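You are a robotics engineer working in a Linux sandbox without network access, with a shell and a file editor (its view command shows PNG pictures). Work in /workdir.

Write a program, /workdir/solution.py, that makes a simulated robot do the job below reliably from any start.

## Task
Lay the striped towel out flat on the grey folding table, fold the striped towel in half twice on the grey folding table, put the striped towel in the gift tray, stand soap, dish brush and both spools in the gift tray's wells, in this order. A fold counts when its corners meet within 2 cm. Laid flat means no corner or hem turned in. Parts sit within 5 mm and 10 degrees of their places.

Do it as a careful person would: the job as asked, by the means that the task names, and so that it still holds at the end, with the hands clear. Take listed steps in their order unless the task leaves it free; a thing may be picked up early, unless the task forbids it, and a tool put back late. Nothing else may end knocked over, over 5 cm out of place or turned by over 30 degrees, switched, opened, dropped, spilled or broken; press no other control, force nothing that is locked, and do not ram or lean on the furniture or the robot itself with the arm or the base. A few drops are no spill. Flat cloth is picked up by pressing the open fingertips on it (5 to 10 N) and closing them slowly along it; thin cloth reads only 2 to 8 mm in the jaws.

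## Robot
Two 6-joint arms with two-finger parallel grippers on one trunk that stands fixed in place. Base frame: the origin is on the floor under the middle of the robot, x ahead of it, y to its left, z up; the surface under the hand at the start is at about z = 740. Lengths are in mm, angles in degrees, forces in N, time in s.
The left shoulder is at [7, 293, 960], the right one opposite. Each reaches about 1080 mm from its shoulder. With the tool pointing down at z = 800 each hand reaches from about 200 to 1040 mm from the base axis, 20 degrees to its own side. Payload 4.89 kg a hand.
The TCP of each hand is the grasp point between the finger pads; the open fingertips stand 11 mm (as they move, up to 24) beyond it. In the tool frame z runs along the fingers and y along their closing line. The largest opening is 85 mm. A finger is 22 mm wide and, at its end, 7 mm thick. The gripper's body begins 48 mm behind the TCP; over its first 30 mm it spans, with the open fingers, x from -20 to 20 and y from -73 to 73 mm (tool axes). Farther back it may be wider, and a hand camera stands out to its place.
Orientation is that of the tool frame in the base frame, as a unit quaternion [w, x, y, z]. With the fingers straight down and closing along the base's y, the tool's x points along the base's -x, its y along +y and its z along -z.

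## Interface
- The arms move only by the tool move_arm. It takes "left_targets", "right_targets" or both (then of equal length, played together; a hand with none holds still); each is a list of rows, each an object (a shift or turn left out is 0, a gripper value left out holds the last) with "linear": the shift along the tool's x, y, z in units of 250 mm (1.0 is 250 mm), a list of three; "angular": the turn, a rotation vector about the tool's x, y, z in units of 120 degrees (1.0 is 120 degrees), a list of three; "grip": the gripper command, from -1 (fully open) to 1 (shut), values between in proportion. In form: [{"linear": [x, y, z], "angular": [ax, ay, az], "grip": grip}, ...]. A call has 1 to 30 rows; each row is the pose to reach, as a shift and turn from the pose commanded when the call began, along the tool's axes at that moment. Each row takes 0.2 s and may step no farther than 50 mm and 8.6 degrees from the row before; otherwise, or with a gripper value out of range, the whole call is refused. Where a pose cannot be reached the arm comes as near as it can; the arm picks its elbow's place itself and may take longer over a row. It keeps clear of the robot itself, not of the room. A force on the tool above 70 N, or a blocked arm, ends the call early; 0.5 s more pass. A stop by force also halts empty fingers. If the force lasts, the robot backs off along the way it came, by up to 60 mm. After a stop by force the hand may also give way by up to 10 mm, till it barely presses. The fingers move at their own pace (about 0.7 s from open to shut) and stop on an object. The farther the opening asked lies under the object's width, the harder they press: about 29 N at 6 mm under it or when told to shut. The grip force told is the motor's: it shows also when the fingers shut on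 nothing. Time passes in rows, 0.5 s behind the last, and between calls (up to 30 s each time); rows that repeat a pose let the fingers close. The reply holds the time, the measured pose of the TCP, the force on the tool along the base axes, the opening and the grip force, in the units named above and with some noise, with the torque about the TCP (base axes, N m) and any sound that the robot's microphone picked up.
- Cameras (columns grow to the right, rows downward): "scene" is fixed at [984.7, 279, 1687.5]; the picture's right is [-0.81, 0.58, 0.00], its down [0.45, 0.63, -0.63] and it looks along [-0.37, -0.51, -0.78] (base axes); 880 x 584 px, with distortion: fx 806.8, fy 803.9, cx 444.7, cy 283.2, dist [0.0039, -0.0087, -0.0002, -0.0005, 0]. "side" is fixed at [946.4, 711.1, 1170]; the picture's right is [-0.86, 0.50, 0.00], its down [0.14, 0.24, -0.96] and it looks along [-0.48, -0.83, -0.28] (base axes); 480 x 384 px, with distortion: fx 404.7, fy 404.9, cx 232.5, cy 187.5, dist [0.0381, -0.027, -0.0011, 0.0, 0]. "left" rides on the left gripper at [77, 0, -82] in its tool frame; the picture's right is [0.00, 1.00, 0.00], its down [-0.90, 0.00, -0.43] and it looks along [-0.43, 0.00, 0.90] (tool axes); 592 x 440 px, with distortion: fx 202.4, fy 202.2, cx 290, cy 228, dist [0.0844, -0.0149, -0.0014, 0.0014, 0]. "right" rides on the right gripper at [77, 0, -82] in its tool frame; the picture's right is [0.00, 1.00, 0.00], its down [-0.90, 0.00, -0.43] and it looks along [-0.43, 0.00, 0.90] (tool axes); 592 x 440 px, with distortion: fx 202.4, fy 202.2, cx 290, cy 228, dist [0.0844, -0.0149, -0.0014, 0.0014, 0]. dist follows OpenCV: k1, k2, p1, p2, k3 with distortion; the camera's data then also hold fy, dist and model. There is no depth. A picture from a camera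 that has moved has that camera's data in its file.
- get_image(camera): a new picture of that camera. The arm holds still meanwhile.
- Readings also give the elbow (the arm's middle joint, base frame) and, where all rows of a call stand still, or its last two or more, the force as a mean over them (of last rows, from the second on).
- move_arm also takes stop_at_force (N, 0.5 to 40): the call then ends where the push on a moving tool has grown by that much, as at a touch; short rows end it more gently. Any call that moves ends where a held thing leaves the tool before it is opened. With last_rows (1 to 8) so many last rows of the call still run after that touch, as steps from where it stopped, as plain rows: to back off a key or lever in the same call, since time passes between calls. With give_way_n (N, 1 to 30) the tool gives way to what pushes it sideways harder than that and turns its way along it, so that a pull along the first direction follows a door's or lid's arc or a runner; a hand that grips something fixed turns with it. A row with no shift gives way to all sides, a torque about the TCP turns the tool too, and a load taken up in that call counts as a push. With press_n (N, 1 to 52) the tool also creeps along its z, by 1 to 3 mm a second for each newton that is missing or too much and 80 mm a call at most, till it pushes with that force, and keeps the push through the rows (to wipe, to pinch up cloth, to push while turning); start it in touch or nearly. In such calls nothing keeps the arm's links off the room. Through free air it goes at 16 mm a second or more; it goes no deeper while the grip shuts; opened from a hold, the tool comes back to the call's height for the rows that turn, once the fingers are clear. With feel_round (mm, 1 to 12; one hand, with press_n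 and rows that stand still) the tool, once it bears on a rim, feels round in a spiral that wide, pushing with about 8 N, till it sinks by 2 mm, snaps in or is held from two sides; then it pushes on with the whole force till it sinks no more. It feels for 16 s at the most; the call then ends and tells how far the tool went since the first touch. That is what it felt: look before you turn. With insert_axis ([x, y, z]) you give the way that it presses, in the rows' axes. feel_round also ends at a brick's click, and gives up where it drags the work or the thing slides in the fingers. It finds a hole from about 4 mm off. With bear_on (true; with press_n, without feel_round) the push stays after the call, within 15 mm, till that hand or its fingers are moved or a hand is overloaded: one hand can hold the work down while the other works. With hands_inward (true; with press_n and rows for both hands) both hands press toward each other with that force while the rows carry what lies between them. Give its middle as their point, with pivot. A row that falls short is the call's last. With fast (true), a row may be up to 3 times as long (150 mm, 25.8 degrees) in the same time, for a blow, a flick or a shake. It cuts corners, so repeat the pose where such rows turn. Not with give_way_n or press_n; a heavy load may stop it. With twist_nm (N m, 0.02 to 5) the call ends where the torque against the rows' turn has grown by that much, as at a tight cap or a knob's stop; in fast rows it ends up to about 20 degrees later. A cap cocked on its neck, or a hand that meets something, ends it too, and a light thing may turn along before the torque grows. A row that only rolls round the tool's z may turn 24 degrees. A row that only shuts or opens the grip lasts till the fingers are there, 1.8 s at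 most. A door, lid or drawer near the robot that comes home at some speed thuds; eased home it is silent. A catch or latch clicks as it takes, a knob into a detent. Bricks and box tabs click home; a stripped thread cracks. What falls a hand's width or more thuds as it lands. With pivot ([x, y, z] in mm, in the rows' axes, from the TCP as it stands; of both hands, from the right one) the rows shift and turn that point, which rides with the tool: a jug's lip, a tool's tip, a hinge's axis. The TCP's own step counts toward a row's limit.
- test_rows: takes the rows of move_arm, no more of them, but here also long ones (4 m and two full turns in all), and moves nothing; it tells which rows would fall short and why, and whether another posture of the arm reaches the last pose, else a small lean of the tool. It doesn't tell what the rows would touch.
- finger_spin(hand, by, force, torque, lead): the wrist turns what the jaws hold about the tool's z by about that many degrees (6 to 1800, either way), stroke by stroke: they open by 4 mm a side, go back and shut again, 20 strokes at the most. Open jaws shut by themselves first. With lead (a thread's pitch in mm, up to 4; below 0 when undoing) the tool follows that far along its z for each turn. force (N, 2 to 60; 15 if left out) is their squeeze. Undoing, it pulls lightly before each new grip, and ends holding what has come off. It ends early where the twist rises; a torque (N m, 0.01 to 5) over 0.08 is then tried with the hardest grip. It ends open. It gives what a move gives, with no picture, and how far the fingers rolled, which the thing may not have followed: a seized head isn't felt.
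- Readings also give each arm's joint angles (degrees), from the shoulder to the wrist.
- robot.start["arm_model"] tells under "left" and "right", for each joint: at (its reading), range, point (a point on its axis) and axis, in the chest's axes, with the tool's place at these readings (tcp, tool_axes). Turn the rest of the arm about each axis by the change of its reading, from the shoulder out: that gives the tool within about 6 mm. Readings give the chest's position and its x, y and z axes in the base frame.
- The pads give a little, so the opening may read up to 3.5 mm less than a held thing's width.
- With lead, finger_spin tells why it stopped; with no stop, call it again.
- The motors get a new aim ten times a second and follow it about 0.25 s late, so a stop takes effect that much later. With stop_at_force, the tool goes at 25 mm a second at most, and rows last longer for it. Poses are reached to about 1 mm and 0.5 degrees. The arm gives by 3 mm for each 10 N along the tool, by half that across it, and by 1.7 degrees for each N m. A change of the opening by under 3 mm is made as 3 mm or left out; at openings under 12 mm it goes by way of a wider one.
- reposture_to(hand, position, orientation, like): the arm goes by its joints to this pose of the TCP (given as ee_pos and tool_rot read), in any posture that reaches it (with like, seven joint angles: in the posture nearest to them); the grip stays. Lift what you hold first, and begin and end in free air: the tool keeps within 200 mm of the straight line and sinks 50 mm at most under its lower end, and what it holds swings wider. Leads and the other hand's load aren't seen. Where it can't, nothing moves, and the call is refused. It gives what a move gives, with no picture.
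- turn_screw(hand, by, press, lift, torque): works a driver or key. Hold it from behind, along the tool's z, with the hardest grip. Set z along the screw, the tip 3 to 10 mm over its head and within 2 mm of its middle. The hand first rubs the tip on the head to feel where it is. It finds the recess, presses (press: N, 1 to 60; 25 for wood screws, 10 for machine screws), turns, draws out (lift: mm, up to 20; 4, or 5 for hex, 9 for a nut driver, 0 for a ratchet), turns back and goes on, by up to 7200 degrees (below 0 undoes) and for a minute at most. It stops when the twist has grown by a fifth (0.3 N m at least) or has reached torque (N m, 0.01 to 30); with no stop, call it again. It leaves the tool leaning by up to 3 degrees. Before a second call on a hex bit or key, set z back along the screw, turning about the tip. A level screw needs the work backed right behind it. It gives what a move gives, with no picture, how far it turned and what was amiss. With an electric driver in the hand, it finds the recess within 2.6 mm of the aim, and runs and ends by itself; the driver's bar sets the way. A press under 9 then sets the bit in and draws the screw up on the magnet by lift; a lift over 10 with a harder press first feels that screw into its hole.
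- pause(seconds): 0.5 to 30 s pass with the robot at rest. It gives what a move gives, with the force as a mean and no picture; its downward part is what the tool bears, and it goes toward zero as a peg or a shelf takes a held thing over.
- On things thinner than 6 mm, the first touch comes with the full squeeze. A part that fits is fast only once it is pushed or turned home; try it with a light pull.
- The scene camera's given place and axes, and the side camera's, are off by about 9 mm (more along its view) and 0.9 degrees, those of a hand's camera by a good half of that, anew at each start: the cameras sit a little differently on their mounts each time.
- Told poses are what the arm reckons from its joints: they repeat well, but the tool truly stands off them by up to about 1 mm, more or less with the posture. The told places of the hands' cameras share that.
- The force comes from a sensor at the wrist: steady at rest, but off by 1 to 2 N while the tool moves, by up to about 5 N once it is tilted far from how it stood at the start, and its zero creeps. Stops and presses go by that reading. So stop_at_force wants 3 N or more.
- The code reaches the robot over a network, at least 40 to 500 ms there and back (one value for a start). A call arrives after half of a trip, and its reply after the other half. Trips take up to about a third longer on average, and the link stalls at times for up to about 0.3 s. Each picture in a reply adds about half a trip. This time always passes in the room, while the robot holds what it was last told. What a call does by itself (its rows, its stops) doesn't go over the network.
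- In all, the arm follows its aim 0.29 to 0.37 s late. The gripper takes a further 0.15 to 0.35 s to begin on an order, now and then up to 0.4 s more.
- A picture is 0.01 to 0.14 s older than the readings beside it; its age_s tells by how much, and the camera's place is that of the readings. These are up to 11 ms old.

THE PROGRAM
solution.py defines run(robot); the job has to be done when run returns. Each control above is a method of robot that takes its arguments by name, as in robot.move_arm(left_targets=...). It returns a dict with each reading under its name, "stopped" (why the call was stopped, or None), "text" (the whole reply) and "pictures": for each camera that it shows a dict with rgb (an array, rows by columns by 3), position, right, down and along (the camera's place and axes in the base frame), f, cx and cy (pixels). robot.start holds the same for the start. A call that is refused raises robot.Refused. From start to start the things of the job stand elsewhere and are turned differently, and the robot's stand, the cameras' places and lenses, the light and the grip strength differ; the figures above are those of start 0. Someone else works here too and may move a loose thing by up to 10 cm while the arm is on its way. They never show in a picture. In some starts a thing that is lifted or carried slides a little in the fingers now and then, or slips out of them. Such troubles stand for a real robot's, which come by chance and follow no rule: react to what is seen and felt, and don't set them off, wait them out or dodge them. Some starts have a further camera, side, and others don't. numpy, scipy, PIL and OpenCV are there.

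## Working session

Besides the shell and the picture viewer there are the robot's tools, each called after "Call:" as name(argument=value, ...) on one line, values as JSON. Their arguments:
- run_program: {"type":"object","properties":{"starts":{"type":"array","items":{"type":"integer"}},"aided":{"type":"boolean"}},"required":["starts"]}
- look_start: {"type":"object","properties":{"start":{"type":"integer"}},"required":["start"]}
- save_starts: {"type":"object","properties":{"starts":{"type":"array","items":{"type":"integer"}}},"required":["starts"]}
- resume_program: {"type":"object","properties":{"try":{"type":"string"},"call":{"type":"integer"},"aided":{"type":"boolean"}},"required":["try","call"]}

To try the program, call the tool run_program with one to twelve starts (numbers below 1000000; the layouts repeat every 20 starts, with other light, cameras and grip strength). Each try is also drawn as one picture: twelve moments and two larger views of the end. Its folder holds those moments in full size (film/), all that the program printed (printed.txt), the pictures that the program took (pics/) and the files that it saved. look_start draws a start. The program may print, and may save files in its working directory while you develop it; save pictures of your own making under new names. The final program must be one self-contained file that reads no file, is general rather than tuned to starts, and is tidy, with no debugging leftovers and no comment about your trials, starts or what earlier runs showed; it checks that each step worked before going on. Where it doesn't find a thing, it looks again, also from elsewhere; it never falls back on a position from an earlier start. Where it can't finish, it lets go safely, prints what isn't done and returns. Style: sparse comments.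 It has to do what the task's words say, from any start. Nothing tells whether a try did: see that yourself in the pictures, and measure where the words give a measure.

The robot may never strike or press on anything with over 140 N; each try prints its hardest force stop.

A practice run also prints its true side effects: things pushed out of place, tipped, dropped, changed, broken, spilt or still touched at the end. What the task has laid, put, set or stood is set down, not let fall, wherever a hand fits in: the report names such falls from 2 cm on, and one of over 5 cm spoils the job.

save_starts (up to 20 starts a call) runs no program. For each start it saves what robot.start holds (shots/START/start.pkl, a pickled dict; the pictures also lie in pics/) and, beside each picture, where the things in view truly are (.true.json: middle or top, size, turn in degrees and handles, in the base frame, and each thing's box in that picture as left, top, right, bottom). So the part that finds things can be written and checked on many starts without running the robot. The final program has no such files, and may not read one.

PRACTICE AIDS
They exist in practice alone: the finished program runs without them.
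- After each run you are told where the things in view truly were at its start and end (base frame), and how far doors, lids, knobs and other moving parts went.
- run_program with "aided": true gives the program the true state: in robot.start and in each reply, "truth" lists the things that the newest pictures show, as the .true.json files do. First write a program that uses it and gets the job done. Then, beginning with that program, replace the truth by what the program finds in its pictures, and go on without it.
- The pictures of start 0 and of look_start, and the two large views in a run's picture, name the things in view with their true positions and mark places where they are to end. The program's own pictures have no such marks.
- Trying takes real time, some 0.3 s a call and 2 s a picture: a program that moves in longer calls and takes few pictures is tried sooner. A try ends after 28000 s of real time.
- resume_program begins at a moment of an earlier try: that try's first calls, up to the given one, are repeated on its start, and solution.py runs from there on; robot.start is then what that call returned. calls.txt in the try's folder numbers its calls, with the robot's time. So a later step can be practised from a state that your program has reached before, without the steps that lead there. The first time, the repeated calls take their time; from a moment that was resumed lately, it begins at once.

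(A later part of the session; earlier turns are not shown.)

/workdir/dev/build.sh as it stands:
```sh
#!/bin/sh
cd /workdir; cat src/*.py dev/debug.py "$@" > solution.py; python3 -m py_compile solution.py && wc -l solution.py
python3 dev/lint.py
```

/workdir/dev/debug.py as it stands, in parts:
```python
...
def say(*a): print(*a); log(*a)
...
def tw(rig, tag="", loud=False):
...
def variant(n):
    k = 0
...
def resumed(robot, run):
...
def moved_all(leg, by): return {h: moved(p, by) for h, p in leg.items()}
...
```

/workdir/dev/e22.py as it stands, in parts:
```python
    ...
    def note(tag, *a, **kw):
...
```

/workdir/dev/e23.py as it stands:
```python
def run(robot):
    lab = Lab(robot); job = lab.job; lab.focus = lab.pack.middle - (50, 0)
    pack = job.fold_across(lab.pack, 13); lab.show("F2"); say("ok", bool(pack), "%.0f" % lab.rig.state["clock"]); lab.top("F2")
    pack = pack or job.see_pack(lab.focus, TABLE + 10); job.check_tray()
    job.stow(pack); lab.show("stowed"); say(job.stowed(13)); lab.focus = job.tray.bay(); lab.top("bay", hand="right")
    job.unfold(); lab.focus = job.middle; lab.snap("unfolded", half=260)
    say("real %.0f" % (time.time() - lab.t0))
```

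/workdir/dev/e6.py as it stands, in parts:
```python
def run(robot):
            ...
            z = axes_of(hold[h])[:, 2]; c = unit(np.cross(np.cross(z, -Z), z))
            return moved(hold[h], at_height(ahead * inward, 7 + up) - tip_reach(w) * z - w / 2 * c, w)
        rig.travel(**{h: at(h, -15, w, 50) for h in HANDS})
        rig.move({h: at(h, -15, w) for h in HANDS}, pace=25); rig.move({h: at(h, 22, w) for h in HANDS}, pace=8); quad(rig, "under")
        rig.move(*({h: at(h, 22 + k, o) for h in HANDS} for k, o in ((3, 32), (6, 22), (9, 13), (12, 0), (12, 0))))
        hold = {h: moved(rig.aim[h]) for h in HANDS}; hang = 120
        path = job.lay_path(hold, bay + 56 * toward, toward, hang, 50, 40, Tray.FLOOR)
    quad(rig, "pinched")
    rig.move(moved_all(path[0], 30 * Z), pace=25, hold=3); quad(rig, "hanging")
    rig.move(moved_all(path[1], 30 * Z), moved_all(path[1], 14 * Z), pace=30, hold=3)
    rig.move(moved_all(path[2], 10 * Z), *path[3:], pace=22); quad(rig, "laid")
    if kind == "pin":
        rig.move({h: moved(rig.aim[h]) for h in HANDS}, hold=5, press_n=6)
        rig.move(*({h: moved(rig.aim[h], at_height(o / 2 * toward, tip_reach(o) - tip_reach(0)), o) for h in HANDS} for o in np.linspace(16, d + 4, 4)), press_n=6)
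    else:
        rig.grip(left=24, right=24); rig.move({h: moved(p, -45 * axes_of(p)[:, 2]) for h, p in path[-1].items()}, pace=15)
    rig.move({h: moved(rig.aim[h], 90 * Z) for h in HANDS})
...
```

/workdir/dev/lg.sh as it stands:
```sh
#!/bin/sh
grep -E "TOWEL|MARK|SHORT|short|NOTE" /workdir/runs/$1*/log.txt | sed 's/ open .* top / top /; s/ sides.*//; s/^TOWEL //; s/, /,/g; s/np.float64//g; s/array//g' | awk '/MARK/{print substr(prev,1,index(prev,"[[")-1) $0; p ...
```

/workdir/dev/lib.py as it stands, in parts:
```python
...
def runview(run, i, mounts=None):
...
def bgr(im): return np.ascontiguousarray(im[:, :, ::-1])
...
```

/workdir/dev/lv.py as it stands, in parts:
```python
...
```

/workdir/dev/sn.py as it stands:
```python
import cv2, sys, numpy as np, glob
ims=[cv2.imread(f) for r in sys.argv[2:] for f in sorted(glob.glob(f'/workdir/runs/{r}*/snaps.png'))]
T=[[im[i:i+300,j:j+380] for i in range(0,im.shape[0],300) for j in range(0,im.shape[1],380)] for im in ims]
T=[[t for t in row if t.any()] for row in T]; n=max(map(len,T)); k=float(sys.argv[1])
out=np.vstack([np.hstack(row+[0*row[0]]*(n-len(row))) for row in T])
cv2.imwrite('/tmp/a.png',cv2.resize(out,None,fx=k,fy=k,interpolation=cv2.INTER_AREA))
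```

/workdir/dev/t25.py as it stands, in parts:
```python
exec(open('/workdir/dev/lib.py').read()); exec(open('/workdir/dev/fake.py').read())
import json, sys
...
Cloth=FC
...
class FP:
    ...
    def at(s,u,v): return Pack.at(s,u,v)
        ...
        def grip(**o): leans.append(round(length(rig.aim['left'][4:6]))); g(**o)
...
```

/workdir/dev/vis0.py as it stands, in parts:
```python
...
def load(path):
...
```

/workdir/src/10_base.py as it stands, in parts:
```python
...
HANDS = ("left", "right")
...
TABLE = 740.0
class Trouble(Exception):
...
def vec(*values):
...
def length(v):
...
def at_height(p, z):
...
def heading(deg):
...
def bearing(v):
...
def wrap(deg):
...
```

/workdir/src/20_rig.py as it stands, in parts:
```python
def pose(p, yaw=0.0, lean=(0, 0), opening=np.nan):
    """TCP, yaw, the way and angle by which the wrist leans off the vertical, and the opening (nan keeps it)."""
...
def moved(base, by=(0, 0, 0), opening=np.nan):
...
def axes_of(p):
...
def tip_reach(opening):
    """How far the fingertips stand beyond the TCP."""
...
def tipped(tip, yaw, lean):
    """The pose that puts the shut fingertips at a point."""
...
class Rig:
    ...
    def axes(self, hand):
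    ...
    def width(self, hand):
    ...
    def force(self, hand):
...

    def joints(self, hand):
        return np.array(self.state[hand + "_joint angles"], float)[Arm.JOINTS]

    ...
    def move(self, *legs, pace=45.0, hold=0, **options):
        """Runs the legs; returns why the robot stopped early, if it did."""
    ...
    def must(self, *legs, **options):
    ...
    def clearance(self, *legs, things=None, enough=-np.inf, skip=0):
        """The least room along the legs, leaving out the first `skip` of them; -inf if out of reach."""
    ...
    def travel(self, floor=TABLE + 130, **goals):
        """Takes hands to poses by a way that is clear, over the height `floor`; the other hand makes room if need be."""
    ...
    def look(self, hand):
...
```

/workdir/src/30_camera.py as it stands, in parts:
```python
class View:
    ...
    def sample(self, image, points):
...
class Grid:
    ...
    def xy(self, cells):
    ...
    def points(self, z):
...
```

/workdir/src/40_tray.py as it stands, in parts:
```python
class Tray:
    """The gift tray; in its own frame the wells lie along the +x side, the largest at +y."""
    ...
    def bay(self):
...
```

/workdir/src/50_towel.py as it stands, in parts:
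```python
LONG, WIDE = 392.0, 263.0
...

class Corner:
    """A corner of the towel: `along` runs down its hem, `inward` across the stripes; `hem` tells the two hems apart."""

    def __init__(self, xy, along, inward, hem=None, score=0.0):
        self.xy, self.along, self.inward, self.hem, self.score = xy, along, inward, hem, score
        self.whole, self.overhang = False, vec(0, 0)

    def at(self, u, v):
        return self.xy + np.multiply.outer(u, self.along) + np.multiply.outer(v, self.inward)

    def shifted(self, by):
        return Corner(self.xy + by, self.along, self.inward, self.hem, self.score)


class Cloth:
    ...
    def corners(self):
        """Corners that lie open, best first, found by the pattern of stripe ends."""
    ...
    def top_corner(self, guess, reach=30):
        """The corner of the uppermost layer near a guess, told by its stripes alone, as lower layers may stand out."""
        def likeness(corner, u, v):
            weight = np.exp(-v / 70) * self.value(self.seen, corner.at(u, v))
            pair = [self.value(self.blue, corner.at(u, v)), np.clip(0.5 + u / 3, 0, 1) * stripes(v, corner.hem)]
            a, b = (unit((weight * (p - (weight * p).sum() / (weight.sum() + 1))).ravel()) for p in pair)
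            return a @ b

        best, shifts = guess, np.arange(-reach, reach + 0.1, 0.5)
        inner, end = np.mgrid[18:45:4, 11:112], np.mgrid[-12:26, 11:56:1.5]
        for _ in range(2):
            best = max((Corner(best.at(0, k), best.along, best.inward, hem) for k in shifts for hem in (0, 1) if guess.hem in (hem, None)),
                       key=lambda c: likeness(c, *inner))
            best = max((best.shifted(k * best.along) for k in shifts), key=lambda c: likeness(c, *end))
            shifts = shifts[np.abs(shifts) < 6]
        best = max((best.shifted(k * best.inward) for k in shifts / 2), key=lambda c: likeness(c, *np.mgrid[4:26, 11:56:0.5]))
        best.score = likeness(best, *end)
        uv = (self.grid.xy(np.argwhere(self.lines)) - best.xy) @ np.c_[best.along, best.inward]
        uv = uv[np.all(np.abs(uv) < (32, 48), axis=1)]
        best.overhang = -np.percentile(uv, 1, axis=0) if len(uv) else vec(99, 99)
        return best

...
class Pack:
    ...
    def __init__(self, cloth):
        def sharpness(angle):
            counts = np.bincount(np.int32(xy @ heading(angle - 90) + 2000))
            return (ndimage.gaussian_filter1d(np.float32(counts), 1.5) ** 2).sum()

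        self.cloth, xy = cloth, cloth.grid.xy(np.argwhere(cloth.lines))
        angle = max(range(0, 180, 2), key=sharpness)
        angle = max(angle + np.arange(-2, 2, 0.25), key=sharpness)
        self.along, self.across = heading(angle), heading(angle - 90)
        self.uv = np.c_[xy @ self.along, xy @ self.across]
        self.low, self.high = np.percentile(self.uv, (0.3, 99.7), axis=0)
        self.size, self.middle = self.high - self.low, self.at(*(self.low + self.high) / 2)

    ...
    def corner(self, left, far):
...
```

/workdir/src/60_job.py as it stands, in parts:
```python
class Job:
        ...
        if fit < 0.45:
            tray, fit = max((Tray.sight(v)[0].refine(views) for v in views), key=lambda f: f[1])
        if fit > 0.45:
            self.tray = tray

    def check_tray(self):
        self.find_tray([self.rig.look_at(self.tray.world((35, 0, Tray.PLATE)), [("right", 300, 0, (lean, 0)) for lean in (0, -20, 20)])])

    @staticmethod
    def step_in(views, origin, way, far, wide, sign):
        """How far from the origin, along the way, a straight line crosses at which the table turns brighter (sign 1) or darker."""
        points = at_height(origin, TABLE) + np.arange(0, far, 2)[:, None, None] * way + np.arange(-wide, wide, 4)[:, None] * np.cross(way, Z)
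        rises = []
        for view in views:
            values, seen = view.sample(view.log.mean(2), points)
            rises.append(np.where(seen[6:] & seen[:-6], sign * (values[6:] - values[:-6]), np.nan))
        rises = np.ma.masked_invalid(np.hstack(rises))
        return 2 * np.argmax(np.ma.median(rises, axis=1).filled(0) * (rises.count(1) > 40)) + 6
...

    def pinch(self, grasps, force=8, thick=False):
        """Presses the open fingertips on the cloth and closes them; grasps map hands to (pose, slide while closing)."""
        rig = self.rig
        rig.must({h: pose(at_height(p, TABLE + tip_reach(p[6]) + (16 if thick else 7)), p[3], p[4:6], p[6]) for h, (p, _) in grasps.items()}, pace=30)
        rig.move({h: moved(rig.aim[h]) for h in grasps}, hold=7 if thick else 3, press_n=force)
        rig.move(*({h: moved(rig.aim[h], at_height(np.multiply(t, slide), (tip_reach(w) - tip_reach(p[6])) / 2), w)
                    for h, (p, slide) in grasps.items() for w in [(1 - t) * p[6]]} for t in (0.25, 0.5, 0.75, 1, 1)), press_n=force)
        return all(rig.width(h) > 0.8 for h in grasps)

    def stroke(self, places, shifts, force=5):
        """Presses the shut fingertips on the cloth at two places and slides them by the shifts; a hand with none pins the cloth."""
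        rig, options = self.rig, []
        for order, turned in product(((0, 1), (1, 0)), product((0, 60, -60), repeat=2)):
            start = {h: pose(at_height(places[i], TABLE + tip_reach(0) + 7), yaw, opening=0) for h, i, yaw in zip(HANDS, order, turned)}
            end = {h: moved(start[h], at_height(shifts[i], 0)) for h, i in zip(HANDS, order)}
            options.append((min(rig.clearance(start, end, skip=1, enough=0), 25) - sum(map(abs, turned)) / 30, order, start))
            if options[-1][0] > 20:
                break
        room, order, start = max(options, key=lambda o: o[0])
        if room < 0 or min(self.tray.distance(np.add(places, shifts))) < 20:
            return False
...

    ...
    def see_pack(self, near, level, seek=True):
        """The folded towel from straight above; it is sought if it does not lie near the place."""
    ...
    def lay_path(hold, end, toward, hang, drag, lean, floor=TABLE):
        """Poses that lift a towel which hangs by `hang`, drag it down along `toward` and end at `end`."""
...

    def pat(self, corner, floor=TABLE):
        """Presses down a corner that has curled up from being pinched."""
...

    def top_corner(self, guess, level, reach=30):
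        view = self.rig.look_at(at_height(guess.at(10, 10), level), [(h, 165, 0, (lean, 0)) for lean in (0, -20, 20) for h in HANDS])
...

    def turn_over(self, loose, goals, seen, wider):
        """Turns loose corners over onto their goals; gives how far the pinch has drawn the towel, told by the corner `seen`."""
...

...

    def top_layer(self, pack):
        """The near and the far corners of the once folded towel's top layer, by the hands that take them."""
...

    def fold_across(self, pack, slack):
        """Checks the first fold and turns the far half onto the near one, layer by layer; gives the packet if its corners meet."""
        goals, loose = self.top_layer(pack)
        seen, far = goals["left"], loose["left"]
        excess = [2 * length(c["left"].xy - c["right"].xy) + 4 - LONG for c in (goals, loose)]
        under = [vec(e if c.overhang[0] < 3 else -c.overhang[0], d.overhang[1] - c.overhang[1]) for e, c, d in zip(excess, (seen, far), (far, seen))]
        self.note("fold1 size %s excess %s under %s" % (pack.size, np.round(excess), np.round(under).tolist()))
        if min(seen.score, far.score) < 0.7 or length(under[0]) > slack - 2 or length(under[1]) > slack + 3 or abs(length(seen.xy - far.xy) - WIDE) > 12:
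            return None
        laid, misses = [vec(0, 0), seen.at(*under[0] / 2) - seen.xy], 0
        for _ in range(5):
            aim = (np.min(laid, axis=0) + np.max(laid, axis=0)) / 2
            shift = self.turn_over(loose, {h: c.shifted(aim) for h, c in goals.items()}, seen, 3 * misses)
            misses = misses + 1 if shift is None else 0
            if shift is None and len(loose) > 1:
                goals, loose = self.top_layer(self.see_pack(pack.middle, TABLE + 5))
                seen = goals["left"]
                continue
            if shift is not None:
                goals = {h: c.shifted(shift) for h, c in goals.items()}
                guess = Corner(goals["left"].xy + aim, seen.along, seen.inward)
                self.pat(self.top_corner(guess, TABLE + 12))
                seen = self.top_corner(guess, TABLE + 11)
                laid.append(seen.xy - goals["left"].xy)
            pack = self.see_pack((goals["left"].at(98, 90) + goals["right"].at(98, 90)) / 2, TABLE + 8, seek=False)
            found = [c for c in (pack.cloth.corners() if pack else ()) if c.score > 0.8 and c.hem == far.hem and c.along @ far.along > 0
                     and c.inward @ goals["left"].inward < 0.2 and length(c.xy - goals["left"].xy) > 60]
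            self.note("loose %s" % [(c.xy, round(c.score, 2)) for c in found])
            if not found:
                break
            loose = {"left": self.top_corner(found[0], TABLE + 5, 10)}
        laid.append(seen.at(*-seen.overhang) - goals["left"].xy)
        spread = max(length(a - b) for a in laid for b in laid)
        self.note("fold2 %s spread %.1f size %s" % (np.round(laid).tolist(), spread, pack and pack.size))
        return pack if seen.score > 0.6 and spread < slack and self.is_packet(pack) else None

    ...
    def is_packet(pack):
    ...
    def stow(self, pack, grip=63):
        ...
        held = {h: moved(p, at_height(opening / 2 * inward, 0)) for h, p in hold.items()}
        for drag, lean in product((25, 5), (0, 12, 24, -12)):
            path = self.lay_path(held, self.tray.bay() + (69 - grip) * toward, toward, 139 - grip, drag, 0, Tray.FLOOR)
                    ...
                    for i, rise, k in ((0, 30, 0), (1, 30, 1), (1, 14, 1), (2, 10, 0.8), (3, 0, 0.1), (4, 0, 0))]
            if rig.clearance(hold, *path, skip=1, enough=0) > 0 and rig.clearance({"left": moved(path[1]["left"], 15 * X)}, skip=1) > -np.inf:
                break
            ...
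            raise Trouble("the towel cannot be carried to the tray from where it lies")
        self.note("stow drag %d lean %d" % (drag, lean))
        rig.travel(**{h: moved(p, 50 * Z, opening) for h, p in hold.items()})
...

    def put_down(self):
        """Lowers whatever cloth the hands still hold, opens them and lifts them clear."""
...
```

View /tmp/a.png

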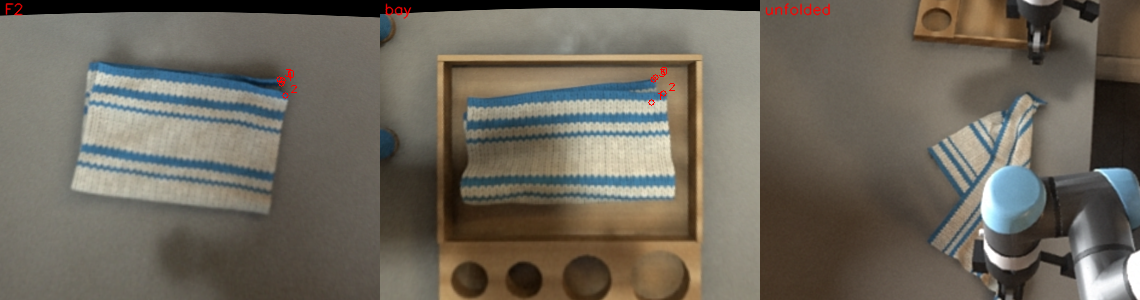

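```bash
cd /workdir && for r in 056 057 058 059 060 061 062; do echo == $r; grep -vE "^real|VARIANT" runs/${r}_*/printed.txt | cut -c1-130 | tail -9; done; grep -n "look" runs/069*/log.txt | head -14 | tr '\n' ' '; python3 dev/lv.py 3 0.85 069_start51:5,6,8,10,11,12
```

```text
== 056
up        [[66,0,72],[-21,-23,3],[0,0,0],[1,0,0]]  top 85 w 2.5 1.9
over      [[101,0,-13],[35,-48,0],[0,0,0],[0,0,0]]  top 70 w 2.5 1.9
laid      [[13,17,46],[-138,-53,3],[65,17,0],[59,18,7]] xy 215 3d 215 top 57 w 2.5 1.9
open      [[46,7,14],[-147,-47,3],[53,19,0],[47,20,8]] xy 211 3d 211 top 39 w 24.5 23.9
off       [[46,7,14],[-147,-47,3],[53,19,0],[47,20,8]] xy 211 3d 211 top 39 w 24.5 23.9
[[681. 221. 755.]
 [488. 167. 744.]
 [688. 233. 741.]
 [682. 234. 749.]] real 91
== 057
  File "solution.py", line 1639, in step1
    job.put_down(); rig.travel(**rig.HOME); lab.snap("done")
                    ~~~~~~~~~~^^^^^^^^^^^^
  File "solution.py", line 255, in travel
    return self.must(*legs)
           ~~~~~~~~~^^^^^^^
  File "solution.py", line 210, in must
    raise Trouble(f"a move ended early ({stopped})")
<run_path>.Trouble: a move ended early (fell short)
== 058
corner [577.  144.3] [577. 145. 747.] -147.72136697264486 122.23606885331662 0.9627919066758054
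room 32.24827225652746 -147.76393114668338 -90.0
pinched   [[0,1,0],[1,0,0],[-14,23,-4],[1,1,-1]]  top 28 w 4.3 23.9
laid      [[-12,-1,5],[-7,-1,0],[22,2,25],[-4,0,16]] xy 34 3d 40 top 36 w 2.5 23.9
off       [[-8,-1,5],[-4,-1,0],[12,2,19],[0,0,16]] xy 21 3d 25 top 22 w 24.5 23.9
[[425. 231. 748.]
 [430. 231. 743.]
 [446. 234. 762.]
 [433. 232. 759.]] real 123
== 059
laid      [[4,7,5],[6,2,0],[10,-1,27],[-21,-8,13]] xy 32 3d 35 top 36 w 2.8 24.5
off       [[8,8,6],[10,3,0],[-1,-3,19],[-17,-7,13]] xy 29 3d 32 top 30 w 23.9 24.5
pressed   [[8,8,1],[10,2,0],[2,-6,4],[-22,-4,1]] xy 33 3d 33 top 29 w 0.0 24.5
pat 10    [[10,8,3],[12,2,0],[-2,-2,13],[-19,-8,7]] xy 33 3d 33 top 29 w 0.0 24.5
later     [[10,8,3],[12,2,0],[-2,-2,13],[-19,-8,7]] xy 33 3d 33 top 29 w 85.2 24.5
[[435. 246. 745.]
 [437. 240. 742.]
 [423. 237. 755.]
 [406. 231. 749.]] real 136
== 060
f-5 w52 6N [[44,0,1],[38,7,-9],[3,0,0],[3,1,0]]  top 26 w 4.0 85.2
  lifted  [[8,0,31],[11,0,23],[1,0,0],[0,0,0]]  top 52 w 4.0 85.2
  back    [[18,4,-1],[13,11,-2],[4,0,0],[3,1,0]]  top 20 w 34.1 85.2
f0 w30 6N [[-4,1,-1],[-1,0,0],[-2,4,-11],[-20,-2,-3]]  top 24 w 4.0 85.2
  lifted  [[-1,0,0],[-1,0,0],[-11,8,18],[-10,0,27]]  top 56 w 3.7 85.2
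  back    [[-5,2,-1],[-2,1,-1],[6,6,-11],[3,5,-1]]  top 20 w 33.5 85.2
f3 w32 6N [[32,-1,-2],[28,3,-6],[1,0,0],[1,0,0]]  top 24 w 2.8 85.2
  lifted  [[9,2,19],[-17,-1,8],[0,0,0],[0,0,0]]  top 48 w 2.8 85.2
  back    [[23,1,0],[1,0,4],[1,0,0],[1,0,0]]  top 27 w 33.5 85.2
== 061
{'w': 22, 'face': 2} 00:00:57
pinched   [[11,1,-1],[10,1,0],[8,-6,4],[-12,-1,-8]]  top 11 w 2.5 1.6
off       [[-51,25,5],[-47,26,0],[139,-76,0],[-42,25,17]] xy 215 3d 215 top 30 w 24.5 23.6
beyond tip 15
pinched   [[0,0,0],[0,0,0],[-7,10,4],[1,0,0]]  top 29 w 1.9 23.6
off       [[-4,-1,4],[0,0,0],[4,0,10],[0,0,14]] xy 9 3d 14 top 24 w 23.6 23.6
beyond tip 15
== 062
{'w': 26, 'face': -4} 00:02:57
pinched   [[12,6,0],[8,3,-1],[-13,-1,1],[-9,-3,7]]  top 16 w 2.5 6.8
off       [[-5,4,7],[-3,2,0],[7,-4,15],[0,-2,16]] xy 14 3d 19 top 34 w 23.9 23.9
beyond tip 18
pinched   [[5,-5,-8],[3,-5,-2],[1,2,-4],[4,-5,-16]]  top 31 w 7.8 23.9
off       [[-11,-18,4],[-9,-20,2],[18,13,31],[3,25,0]] xy 47 3d 52 top 38 w 24.5 23.9
beyond tip 9
4:  look right 0 w85 7:  look left 1 w85 11:  look left 2 w85 15:  look left 3 w85 19:  look left 4 w85 29:  look left 5 w2 38:  look left 6 w85 46:  look left 7 w85 50:  look right 8 w85 53:  look left 9 w85 62:  look left 10 w2 71:  look left 11 w85 79:  look left 12 w85 83:  look right 13 w85 
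```

View /tmp/a.png

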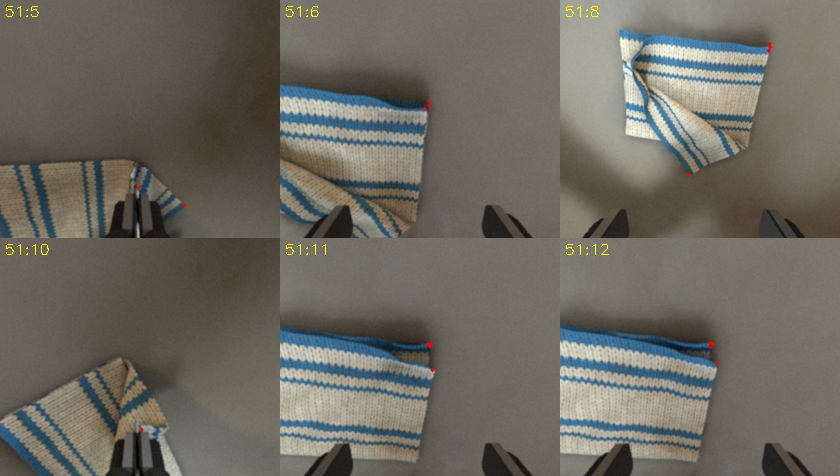

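```bash
cd /workdir && cat > dev/ed.py <<'EOF'
def sub(path, old, new, count=1):
    s = open(path).read()
    assert old in s, (path, old[:60])
    open(path, "w").write(s.replace(old, new, count))
def cut(path, start, end, new):
    s = open(path).read()
    i = s.index(start); j = s.index(end, i) if end else len(s)
    open(path, "w").write(s[:i] + new + s[j:])
R, T, J, W, D = ("/workdir/" + p for p in ("src/20_rig.py", "src/50_towel.py", "src/60_job.py", "src/70_wells.py", "dev/debug.py"))
EOF
python3 - <<'EOF'
exec(open('/workdir/dev/ed.py').read())
sub(T, '''class Corner:''', '''def line_up(xy, angles):
    """The bearing along which the points form the sharpest lines."""
    def sharpness(angle):
        counts = np.bincount(np.int32(xy @ heading(angle - 90) + 2000), minlength=1)
        return (ndimage.gaussian_filter1d(np.float32(counts), 1.5) ** 2).sum()

    return max(max(angles, key=sharpness) + np.arange(-2, 2, 0.25), key=sharpness)


class Corner:''')
cut(T, "        def sharpness(angle):\n            counts = np.bincount(np.int32(xy @ heading(angle - 90) + 2000))", "        self.along, self.across", '''        self.cloth, xy = cloth, cloth.grid.xy(np.argwhere(cloth.lines))
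        angle = line_up(xy, range(0, 180, 2))
''')
sub(T, '''        best, shifts = guess, np.arange(-reach, reach + 0.1, 0.5)
''', '''        xy, shifts = self.grid.xy(np.argwhere(self.lines)), np.arange(-reach, reach + 0.1, 0.5)
        angle = line_up(xy[np.linalg.norm(xy - guess.at(45, 58), axis=1) < 55], bearing(guess.along) + np.arange(-14, 15, 2))
        best = Corner(guess.xy, heading(angle), heading(angle + 90) * np.sign(heading(angle + 90) @ guess.inward))
''')
sub(T, "uv = (self.grid.xy(np.argwhere(self.lines)) - best.xy)", "uv = (xy - best.xy)")
cut(J, "    def pat(self", "    def top_corner", '''    def pat(self, corner):
        """Wipes and presses down a corner that has curled up from being pinched."""
        rig, yaw = self.rig, wrap(2 * bearing(corner.along) + 180) / 2
        over, low, on = (pose(at_height(corner.at(15, v), TABLE + tip_reach(14) + z), yaw, opening=14) for v, z in ((42, 40), (34, 18), (7, 13)))
        hand = next((h for h in HANDS if rig.clearance({h: on, HANDS[h == "left"]: rig.HOME[HANDS[h == "left"]]}, skip=1) > 5), None)
        if hand:
            rig.travel(TABLE + 65, **{hand: over})
            rig.must({hand: low}, {hand: on}, pace=8)
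            rig.move({hand: on}, hold=6, press_n=10)
            rig.move({hand: moved(rig.aim[hand], 60 * Z)})

''')
sub(J, '''                guess = Corner(goals["left"].xy + aim, seen.along, seen.inward)
                self.pat(self.top_corner(guess, TABLE + 12))
                seen = self.top_corner(guess, TABLE + 11)
                laid.append(seen.xy - goals["left"].xy)
''', '''                guess = Corner(goals["left"].xy + aim, seen.along, seen.inward)
                self.pat(self.top_corner(guess, TABLE + 12, 20))
                seen = self.top_corner(guess, TABLE + 11)
                laid.append(seen.xy - goals["left"].xy)
                goals["left"] = seen.shifted(-laid[-1])
''')
sub(J, '''pack = self.see_pack((goals["left"].at(98, 90) + goals["right"].at(98, 90)) / 2, TABLE + 8, seek=False)''', '''pack = self.see_pack(goals["left"].at(98, 90), TABLE + 8, seek=False)''')
cut(J, "        for drag, lean in product((25, 5)", '''            if rig.clearance(hold, *path, skip=1, enough=0) > 0 and''', '''        for back, lean in product((136, 116), (0, 12, 24, -12)):
            # The hems trail over the tray's rim, which keeps them from being tucked under.
            path = self.lay_path(held, self.tray.bay() + (69 - grip) * toward, toward, 139 - grip, 0, 0, Tray.FLOOR)
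            path = [moved_all(path[0], 30 * Z)] + [{h: moved(p, at_height(-b * toward, rise)) + pose(0 * Z, 0, k * lean * toward, 0) for h, p in path[-1].items()}
                                                   for b, rise, k in ((back, 126, 1), (back, 66, 1), (86, 44, 0.8), (36, 14, 0.3), (0, 0, 0))]
'''.replace("moved_all(path[0], 30 * Z)", "{h: moved(p, 30 * Z) for h, p in path[0].items()}"))
sub(J, '"stow drag %d lean %d" % (drag, lean)', '"stow drag %d lean %d" % (back, lean)')
EOF
cat > dev/t26.py <<'EOF'
exec(open('/workdir/dev/lib.py').read())
for i,g in ((6,(440,226)),(7,(440,226)),(11,(442,226)),(12,(442,226))):
    v=runview('069_start51',i); guess=Corner(vec(*g),vec(0,-1),vec(1,0))
    c=Cloth([v],guess.at(20,40),100,None,1,TABLE+11).top_corner(guess,30)
    print(i,c.xy,bearing(c.along),c.score,c.overhang,[o['own_corners'] for o in v.truth if 'own_corners' in o])
EOF
python3 dev/t26.py; python3 dev/t25.py 7 13 16 19 3 | cut -c1-150;  sh dev/build.sh dev/x2.py dev/e23.py
```

```text
6 [436.3 223.2] -93.75 0.8141292627224331 [ 2.  -5.7] [[[441.0, 226.0, 746.0], [444.0, 226.0, 743.0], [625.0, 118.0, 742.0], [445.0, 222.0, 759.0]]]
7 [436.1 224.2] -93.75 0.9246065245598369 [ 1.2 -5. ] [[[441.0, 227.0, 745.0], [444.0, 226.0, 743.0], [625.0, 118.0, 742.0], [439.0, 223.0, 752.0]]]
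11 [448.  230.7] -98.0 0.9013150578147777 [0.4 5.2] [[[441.0, 227.0, 745.0], [443.0, 226.0, 742.0], [460.0, 228.0, 762.0], [440.0, 224.0, 753.0]]]
12 [449.3 231.9] -99.5 0.9294371208098537 [0.5 5.9] [[[441.0, 227.0, 744.0], [444.0, 226.0, 742.0], [456.0, 230.0, 758.0], [440.0, 224.0, 752.0]]]
7 [638.0, 53.0] [array([620., 115.]), [50, 50], ['stow drag 136 lean 0'], 'hang ok']
13 [738.0, 3.0] [array([588.,  65.]), [50, 50], ['stow drag 136 lean 0'], 'hang ok']
16 [588.0, 103.0] [array([620., 125.]), [50, 50], ['stow drag 136 lean 0'], 'hang ok']
19 [638.0, 53.0] [array([620., 115.]), [50, 50], ['stow drag 136 lean 0'], 'hang ok']
3 [788.0, 103.0] [array([638., 125.]), [50, 50], ['stow drag 136 lean 0'], 'hang ok']
1811 solution.py
```

```bash
cd /workdir && sed -i '/job.unfold()/d' dev/e23.py && sh dev/build.sh dev/x2.py dev/e23.py
```

```text
1810 solution.py
```

Call:
resume_program(try="044_start51", call=98, aided=true)

```text
start 51: the program ran to its end; ended at 415 s after 110 calls; force stops 0; side effects: none; picture: runs/070_start51/film.png
truly, at the start (base frame, mm): striped towel middle [518.0, 6.0, 762.0], its own corners [[488.0, 132.0, 741.0], [568.0, 45.0, 741.0], [446.0, -28.0, 750.0], [547.0, 80.0, 774.0]], 25% lying open; grey folding table top [688.0, 103.0, 740.0], turned -90.0 degrees; gift tray top [508.0, -262.0, 745.0], turned -90.0 degrees; round soap middle [736.0, -474.0, 757.0], turned -164.0 degrees; dish brush middle [517.0, -532.0, 771.0], turned -169.0 degrees; yarn spool middle [383.0, -456.0, 765.0], turned 178.0 degrees; yarn spool middle [502.0, -453.0, 765.0], turned -135.0 degrees; gift tray middle [542.0, -262.0, 752.0], turned -90.0 degrees
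truly, at the end (base frame, mm): striped towel middle [497.0, -263.0, 751.0], its own corners [[437.0, -168.0, 750.0], [439.0, -171.0, 747.0], [443.0, -169.0, 756.0], [437.0, -167.0, 754.0]], 23% lying open; grey folding table top [688.0, 103.0, 740.0], turned -90.0 degrees; gift tray top [508.0, -262.0, 745.0], turned -90.0 degrees; round soap middle [736.0, -474.0, 757.0], turned -164.0 degrees; dish brush middle [517.0, -532.0, 771.0], turned -169.0 degrees; yarn spool middle [383.0, -456.0, 765.0], turned 178.0 degrees; yarn spool middle [502.0, -453.0, 765.0], turned -135.0 degrees; gift tray middle [542.0, -262.0, 752.0], turned -90.0 degrees; folded baby jumper middle [524.0, 655.0, 802.0], turned -90.0 degrees
F2        [[-17,4,3],[-14,4,0],[45,-14,34],[-15,8,9]] xy 65 3d 72 top 37 w 85.2 85.2
ok False 362
stowed    [[-2,1,3],[0,-2,0],[4,0,9],[-2,2,7]] xy 6 3d 10 top 26 w 59.2 59.2
True
real 359
```

```bash
cd /workdir && sh dev/lg.sh 070 | cut -c1-190 | tail -n +8; python3 dev/sn.py 1 070
```

```text
214s pinched [2.5,3.7] [[436,233,748],[439,232,743],[698,227,743],[679,229,741]] top 758.0
217s flight [2.5,3.7]    MARK 1 0.98 oh [0,0] [(0,[-3,-1],8),(1,[0,-2],3)]
225s turned [[438,232,747],[441,232,743],[591,144,741],[450,234,758]] top 771.0
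229s top    MARK 0 0.95 oh [0,-3] [(0,[0,-4],7),(1,[3,-4],3),(3,[12,-2],18)]
238s top    MARK 0 0.94 oh [1,-3] [(0,[1,-2],6),(1,[5,-2],3),(3,[3,2],12)]
242s loose [(([588.9,145.1]),(0.96))] [[435,232,746],[439,232,743],[589,146,741],[437,236,752]] top 771.0
247s top    MARK 0 0.96 oh [1,-1] [(2,[-1,0],1)]
259s pinched [0.0] [[443,232,746],[446,232,743],[594,139,741],[445,236,753]] top 770.0
264s turned [[432,232,746],[435,232,743],[590,149,741],[434,236,752]] top 770.0
268s loose [(([589.8,147.2]),(0.95))] [[432,232,746],[435,232,743],[590,149,741],[434,236,752]] top 770.0
273s top    MARK 0 0.96 oh [1,0] [(2,[-1,1],1)]
284s pinched [0.0] [[440,233,746],[444,232,743],[596,145,741],[443,236,753]] top 770.0
290s turned [[430,232,746],[433,232,743],[590,153,741],[431,236,752]] top 770.0
294s loose [(([590. ,151.5]),(0.95))] [[430,232,746],[433,232,743],[590,153,741],[431,236,752]] top 770.0
299s top    MARK 0 0.95 oh [2,-1] [(2,[0,3],1)]
310s pinched [0.0] [[440,233,746],[443,233,743],[596,144,741],[442,237,753]] top 770.0
315s turned [[429,232,746],[432,232,743],[591,157,741],[431,236,752]] top 770.0
320s loose [(([591.2,156.5]),(0.96))] [[429,232,746],[432,232,743],[591,157,741],[431,236,752]] top 770.0
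324s top    MARK 0 0.97 oh [1,0] [(2,[-1,2],1)]
335s pinched [1.6] [[436,233,746],[439,232,743],[590,168,741],[438,236,753]] top 770.0
337s flight [1.6]    MARK 0 0.96 oh [0,-1] [(0,[0,-4],6),(1,[3,-4],3),(3,[2,-1],12)]
345s turned [[435,233,746],[438,233,743],[499,217,776],[437,236,753]] top 776.0
349s top    MARK 0 0.74 oh [1,-2] [(0,[1,-2],6),(1,[4,-2],3),(3,[3,1],13)]
358s top    MARK 0 0.71 oh [0,-23] [(0,[22,-4],6),(1,[25,-4],3),(3,[24,0],12)]
362s loose [] [[435,233,746],[438,233,743],[497,215,777],[437,237,752]] top 777.0
362s fold2 [[0.0,0.0],[2.0,-0.0],[-9.0,-0.0],[-29.0,2.0],[-6.0,2.0]] spread 30.7 size [193.3 107.7] [[435,233,746],[438,233,743],[497,215,777],[437,237,752]] top 777.0
F2 [[435,233,746],[438,233,743],[497,215,777],[437,237,752]] top 777.0
 [[435,233,746],[438,233,743],[497,215,777],[437,237,752]] top 777.0
374s tray [ 0.2 -0.2  0. ] 1.00 [[435,233,746],[438,233,743],[497,215,777],[437,237,752]] top 777.0
374s stow drag 136 lean 0 [[435,233,746],[438,233,743],[497,215,777],[437,237,752]] top 777.0
386s stow pinched [[432,234,745],[435,234,743],[481,215,777],[434,238,752]] top 777.0
398s stow down [[435,-168,750],[437,-171,747],[441,-169,756],[436,-167,754]] top 782.0
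stowed [[437,-168,750],[439,-171,747],[443,-169,756],[437,-167,754]] top 766.0
411s top    MARK 0 0.75 oh [1,0] [(0,[-1,1],10),(1,[1,-2],7),(2,[5,0],16),(3,[-1,2],14)]
411s bay depth 15 size [190. 107.] overhang [1.1 0.1] [[437,-168,750],[439,-171,747],[443,-169,756],[437,-167,754]] top 766.0
 [[437,-168,750],[439,-171,747],[443,-169,756],[437,-167,754]] top 766.0
```

View /tmp/a.png

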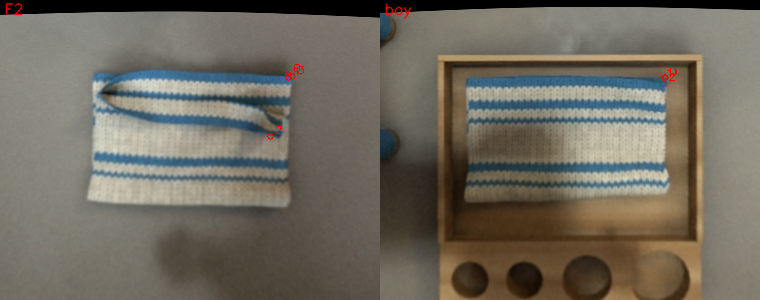

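```bash
cd /workdir && grep -nE " 24[0-9]\.| 25[0-9]\." runs/070*/calls.txt | cut -c1-100 | head; cp runs/044_start51/job.pkl runs/070_start51/; cat > dev/e24.py <<'EOF'
def run(robot):
    t0 = time.time(); job, rig = resumed(robot, "044"); rig.move({"left": moved(rig.aim["left"])})
    c = job.top_corner(Corner(vec(589, 146), heading(-146), heading(124), 0), TABLE + 5, 10); say(c.xy, bearing(c.along), c.score)
    def grasp(lean, w=23): return pose(at_height(c.at(12, 2.5 + w / 2 - 24 * np.sin(np.radians(lean))), TABLE + 40), bearing(c.along), -lean * c.inward, w)
    rig.travel(TABLE + 90, left=moved(grasp(0), 30 * Z, 23))
    def tq(): return np.array(rig.state["left_wrist_torque"])[:2] @ c.along
    for lean in (0, 5, 10, 15):
        p = grasp(lean); rig.must({"left": moved(p, 20 * Z, 23)}, {"left": moved(p, 0 * Z, 23)}, hold=2); t = tq()
        rig.move({"left": moved(rig.aim["left"])}, hold=8, press_n=6)
        say(lean, "free %.3f pressed %.3f" % (t, tq()), rig.force("left"), "z %.1f" % (rig.at("left")[2] - 740 - tip_reach(23) * np.cos(np.radians(lean))), rig.state["left_wrist_torque"])
        rig.move({"left": moved(rig.aim["left"], 15 * Z)})
    tw(rig, "before", True)
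    lean = (7, 11, 4)[variant(3)]
    job.pinch({"left": (grasp(lean), (0, 0))}, 6, True); say(lean, rig.width("left")); tw(rig, "after", True)
    say("real %.0f" % (time.time() - t0))
EOF
rm -f dev/var/*; sh dev/build.sh dev/x2.py dev/e24.py
```

```text
128:128 242.4 s move_arm
129:129 242.5 s get_image
130:130 246.7 s move_arm
131:131 246.8 s get_image
132:132 251.8 s move_arm
133:133 253.0 s move_arm
134:134 255.4 s move_arm
135:135 259.0 s move_arm
1819 solution.py
```

Call:
resume_program(try="070_start51", call=130, aided=true)

```text
start 51: the program ran to its end; ended at 282 s after 19 calls; force stops 0; side effects: towel is still touched; picture: runs/071_start51/film.png
truly, at the start (base frame, mm): striped towel middle [518.0, 6.0, 762.0], its own corners [[488.0, 132.0, 741.0], [568.0, 45.0, 741.0], [446.0, -28.0, 750.0], [547.0, 80.0, 774.0]], 25% lying open; grey folding table top [688.0, 103.0, 740.0], turned -90.0 degrees; gift tray top [508.0, -262.0, 745.0], turned -90.0 degrees; round soap middle [736.0, -474.0, 757.0], turned -164.0 degrees; dish brush middle [517.0, -532.0, 771.0], turned -169.0 degrees; yarn spool middle [383.0, -456.0, 765.0], turned 178.0 degrees; yarn spool middle [502.0, -453.0, 765.0], turned -135.0 degrees; gift tray middle [542.0, -262.0, 752.0], turned -90.0 degrees
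truly, at the end (base frame, mm): striped towel middle [504.0, 133.0, 745.0], its own corners [[437.0, 232.0, 746.0], [441.0, 232.0, 743.0], [579.0, 157.0, 741.0], [439.0, 236.0, 753.0]], 26% lying open; grey folding table top [688.0, 103.0, 740.0], turned -90.0 degrees; gift tray top [508.0, -262.0, 745.0], turned -90.0 degrees; round soap middle [736.0, -474.0, 757.0], turned -164.0 degrees; dish brush middle [517.0, -532.0, 771.0], turned -169.0 degrees; yarn spool middle [383.0, -456.0, 765.0], turned 178.0 degrees; yarn spool middle [502.0, -453.0, 765.0], turned -135.0 degrees; gift tray middle [542.0, -262.0, 752.0], turned -90.0 degrees; yellow baby jumper middle [878.0, 479.0, 765.0], its own corners (two of the hem, then the upper outer ends) [[837.0, 550.0, 742.0], [944.0, 368.0, 745.0], [929.0, 508.0, 744.0], [921.0, 507.0, 741.0]], the middle of its top edge [915.0, 535.0, 755.0], 21% lying open
[589.7 145.8] -148.25000000000003 0.958457390932781
0 free -0.030 pressed -0.113 [-0.8  0.   4.7] z 4.3 [0.09, 0.07, -0.03]
5 free -0.003 pressed -0.091 [-0.9  0.1  6.2] z 2.7 [0.07, 0.06, -0.02]
10 free 0.025 pressed 0.069 [ 0.4 -1.2  7.9] z 3.0 [-0.05, -0.05, -0.01]
15 free 0.040 pressed 0.093 [-0.6 -1.3  5.3] z 4.2 [-0.06, -0.08, -0.01]
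TOWEL before [[435, 232, 746], [439, 232, 743], [592, 151, 741], [437, 236, 752]] open 0.27 top 771.0 sides [  5. 173. 177.   7.] diag [177.  10.]
VARIANT 0
7 1.9
TOWEL after [[437, 232, 746], [441, 232, 743], [579, 157, 741], [439, 236, 753]] open 0.26 top 774.0 sides [  5. 157. 161.   8.] diag [161.  11.]
real 55
```

```bash
cd /workdir && python3 - <<'EOF'
exec(open('/workdir/dev/ed.py').read())
sub(R, '''    def joints(self, hand):''', '''    def load(self, hand):
        """The force on the fingertips and the torque about their middle, in N and N mm."""
        tips = tip_reach(self.width(hand)) * self.axes(hand)[:, 2]
        return np.r_[self.force(hand), 1000 * np.array(self.state[hand + "_wrist_torque"]) - np.cross(tips, self.force(hand))]

    def joints(self, hand):''')
cut(J, "    def pinch(self", "    def stroke(", '''    def touch(self, grasps, force, thick):
        """Presses the open fingertips on the cloth; gives where, from their middle, each hand's load bears."""
        rig = self.rig
        rig.must({h: moved(p, (TABLE + tip_reach(p[6]) + (16 if thick else 7) - p[2]) * Z, p[6]) for h, p in grasps.items()}, pace=30, hold=thick)
        free = {h: rig.load(h) for h in grasps}
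        rig.move({h: moved(rig.aim[h]) for h in grasps}, hold=7 if thick else 3, press_n=force)
        return {h: vec(-load[4], load[3]) / max(load[2], 3) for h in grasps for load in [rig.load(h) - free[h]]}

    def gather(self, slides, force):
        """Shuts the pressed fingers slowly while the hands slide; says whether they hold cloth."""
        rig = self.rig
        rig.move(*({h: moved(p, at_height(np.multiply(t, slides[h]), (tip_reach(w) - tip_reach(p[6])) / 2), w)
                    for h in slides for p in [rig.aim[h]] for w in [(1 - t) * p[6]]} for t in (0.25, 0.5, 0.75, 1, 1)), press_n=force)
        return all(rig.width(h) > 0.8 for h in slides)

    def pinch(self, grasps, force=8, thick=False):
        """Picks up cloth; grasps map hands to (pose, slide while closing)."""
        self.touch({h: p for h, (p, _) in grasps.items()}, force, thick)
        return self.gather({h: slide for h, (_, slide) in grasps.items()}, force)

''')
cut(J, "    def turn_over(self", "    def top_layer", '''    def take_corners(self, corners, grasps):
        """Pinches the upper layer's corner with the left hand, and both layers at the first crease with the right one."""
        rig, leans = self.rig, {h: 0.0 for h in corners}
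        rig.travel(TABLE + 90, **{**rig.HOME, **{h: moved(p, 35 * Z, p[6]) for h, p in grasps.items()}})
        # A hand leans until both fingertips bear, as the layers under them may differ.
        for step in (6, 3, 1.5, 0):
            grasps = {h: pose(at_height(c.at(12, 2.5 + w / 2 - 0.42 * leans[h]), TABLE + 40), grasps[h][3], -leans[h] * c.inward, w)
                      for h, c in corners.items() for w in [grasps[h][6]]}
            shares = {h: r @ corners[h].inward / (grasps[h][6] / 2 + 3.5) for h, r in self.touch(grasps, 6, True).items()}
            self.note("touch %s %s" % (list(leans.values()), np.round(list(shares.values()), 2).tolist()))
            if not step or abs(shares["left"]) < 0.75:
                break
            leans["left"] += step * (1 if shares["left"] > 0 else -0.5)
            rig.move({h: moved(rig.aim[h], 14 * Z) for h in corners})
        slides = {h: (grasps[h][6] - 23) / 2 * c.inward for h, c in corners.items()}
        self.gather(slides, 6)
        self.note("pinched %s" % [round(rig.width(h), 1) for h in corners])
        for force in (8, 11):
            if "right" in corners and rig.width("left") > 0.8 and rig.width("right") < 2.8:
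                rig.move({"right": moved(rig.aim["right"], 4 * Z)}, {"right": moved(rig.aim["right"], 12 * Z, 44)}, hold=3)
                self.pinch({"right": (moved(grasps["right"], opening=44), 2 * slides["right"])}, force, thick=True)
                self.note("again %.1f" % rig.width("right"))
        if min(map(rig.width, corners)) > 0.8:
            return True
        rig.move({h: moved(rig.aim[h], 8 * Z) for h in corners})
        self.put_down()

    def turn_over(self, loose, goals, seen):
        """Turns loose corners over onto their goals; gives how far the pinch has drawn the towel, told by the corner `seen`."""
        rig, openings, beyond = self.rig, {"left": 23, "right": 40}, {"left": 21, "right": 31}
        grasps = {h: pose(at_height(c.at(12, 2.5 + openings[h] / 2), TABLE + 40), bearing(c.along), opening=openings[h]) for h, c in loose.items()}

        def arc(shift, lean):
            ends = {h: pose(at_height(goals[h].at(12, beyond[h]) + shift, TABLE + 40), bearing(goals[h].along)) for h in loose}
            height = min(100, 0.42 * max(length(ends[h][:2] - p[:2]) for h, p in grasps.items()))
            return [{h: tipped(at_height(p, TABLE + z), p[3], -tilt * lean * goals[h].inward) for h in loose for p in [grasps[h] + k * (ends[h] - grasps[h])]}
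                    for k, z, tilt in ((0.14, 45, 0), (0.3, 0.85 * height, 0.1), (0.45, height, 0.3), (0.75, 15 + 0.6 * height, 0.75), (1, 26, 1))]

        lean = next((k for k in (50, 42, 34) if rig.clearance({**rig.HOME, **grasps}, *arc(0, k), skip=1, enough=3) > 3), None)
        if not lean:
            raise Trouble("the towel cannot be folded where it lies")
        if not self.take_corners(loose, grasps):
            return None
        rig.must(*arc(0, lean)[:3], pace=18)
        now = Cloth([rig.look("left")], seen.at(20, 40), 100, step=1, level=TABLE + 9).top_corner(seen, 20)
        self.note("flight %s" % [round(rig.width(h), 1) for h in loose], mark=now)
        shift = (now.xy - seen.xy) * (now.score > 0.55 and (len(loose) > 1 or length(now.xy - seen.xy) > 6))
        rig.move(*arc(shift, lean)[3:], pace=15, hold=1)
        rig.grip(**{h: 24 for h in loose})
        back = {h: moved(rig.aim[h], -30 * axes_of(rig.aim[h])[:, 2]) for h in loose}
        rig.move(back, pace=10)
        rig.move({h: pose(at_height(p[:2] + 25 * goals[h].inward, TABLE + 125), p[3]) for h, p in back.items()})
        self.note("turned")
        return shift

''')
cut(J, "    def top_layer", "    @staticmethod\n    def is_packet", '''    def fold_across(self, pack, slack):
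        """Checks the first fold and turns the far half onto the near one, layer by layer; gives the packet if its corners meet."""
        goals, loose = ({h: self.top_corner(pack.corner(int(h == "left"), far), TABLE + 7, 20) for h in HANDS} for far in (0, 1))
        seen, far = goals["left"], loose["left"]
        excess = [2 * length(c["left"].xy - c["right"].xy) + 4 - LONG for c in (goals, loose)]
        under = [vec(e if c.overhang[0] < 3 else -c.overhang[0], d.overhang[1] - c.overhang[1]) for e, c, d in zip(excess, (seen, far), (far, seen))]
        self.note("fold1 size %s excess %s under %s" % (pack.size, np.round(excess), np.round(under).tolist()))
        if min(seen.score, far.score) < 0.7 or length(under[0]) > slack or length(under[1]) > slack + 3 or abs(length(seen.xy - far.xy) - WIDE) > 12:
            return None
        laid = [vec(0, 0), seen.at(*under[0] * 0.8) - seen.xy]
        for _ in range(5):
            aim = (np.min(laid, axis=0) + np.max(laid, axis=0)) / 2
            shift = self.turn_over(loose, {h: c.shifted(aim) for h, c in goals.items()}, seen)
            if shift is None:
                before, seen = seen, self.top_corner(seen, TABLE + 9, 20)
                goals = {h: c.shifted(seen.xy - before.xy) for h, c in goals.items()}
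                loose = {h: self.top_corner(c, TABLE + 5, 20) for h, c in loose.items()}
                continue
            guess = Corner(goals["left"].xy + shift + aim, seen.along, seen.inward)
            self.pat(self.top_corner(guess, TABLE + 12, 20))
            seen = self.top_corner(guess, TABLE + 11)
            laid.append(seen.xy - goals["left"].xy - shift)
            goals = {"left": seen.shifted(-laid[-1])}
            pack = self.see_pack(seen.at(98, 90), TABLE + 8, seek=False)
            found = [c for c in (pack.cloth.corners() if pack else ()) if c.score > 0.8 and c.hem == far.hem and c.along @ far.along > 0
                     and c.inward @ seen.inward < 0.2 and length(c.xy - seen.xy) > 60]
            self.note("loose %s" % [(c.xy, round(c.score, 2)) for c in found])
            if not found:
                laid.append(seen.at(*-seen.overhang) - goals["left"].xy)
                spread = max(length(a - b) for a in laid for b in laid)
                self.note("fold2 %s spread %.1f size %s" % (np.round(laid).tolist(), spread, pack and pack.size))
                return pack if seen.score > 0.78 and spread < slack and self.is_packet(pack) else None
            loose = {"left": self.top_corner(found[0], TABLE + 5, 10)}

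''')
EOF
sed -i 's/goals\[.left.\],0)/goals["left"])/g' dev/t25.py; python3 dev/t25.py 7 13 | cut -c1-150; sh dev/build.sh dev/e22.py; python3 - <<'EOF'
exec(open('/workdir/dev/lib.py').read())
import glob
n=len(glob.glob('/workdir/runs/070_start51/view*.pkl'))
ims=[]
for i in (n-2,):
    v=runview('070_start51',i); guess=Corner(vec(438,-169),vec(0,-1),vec(1,0))
    cl=Cloth([v],guess.at(20,40),100,None,1,TABLE+16); c=cl.top_corner(guess,20)
    print(i,c.xy,bearing(c.along),c.score,c.overhang)
    ims+=[bgr(v.sample(v.rgb,cl.grid.points(756))[0]), cv2.cvtColor(np.uint8(cl.blue*255),cv2.COLOR_GRAY2BGR)]
cv2.imwrite('/tmp/a.png',cv2.resize(np.hstack(ims),None,fx=2,fy=2))
EOF
```

```text
7 [638.0, 53.0] [array([620., 115.]), [50, 50], ['stow drag 136 lean 0'], 'hang ok']
13 [738.0, 3.0] [array([588.,  65.]), [50, 50], ['stow drag 136 lean 0'], 'hang ok']
1707 solution.py
24 [ 438.2 -169. ] -91.25 0.7472004537081527 [0.7 0.1]
```

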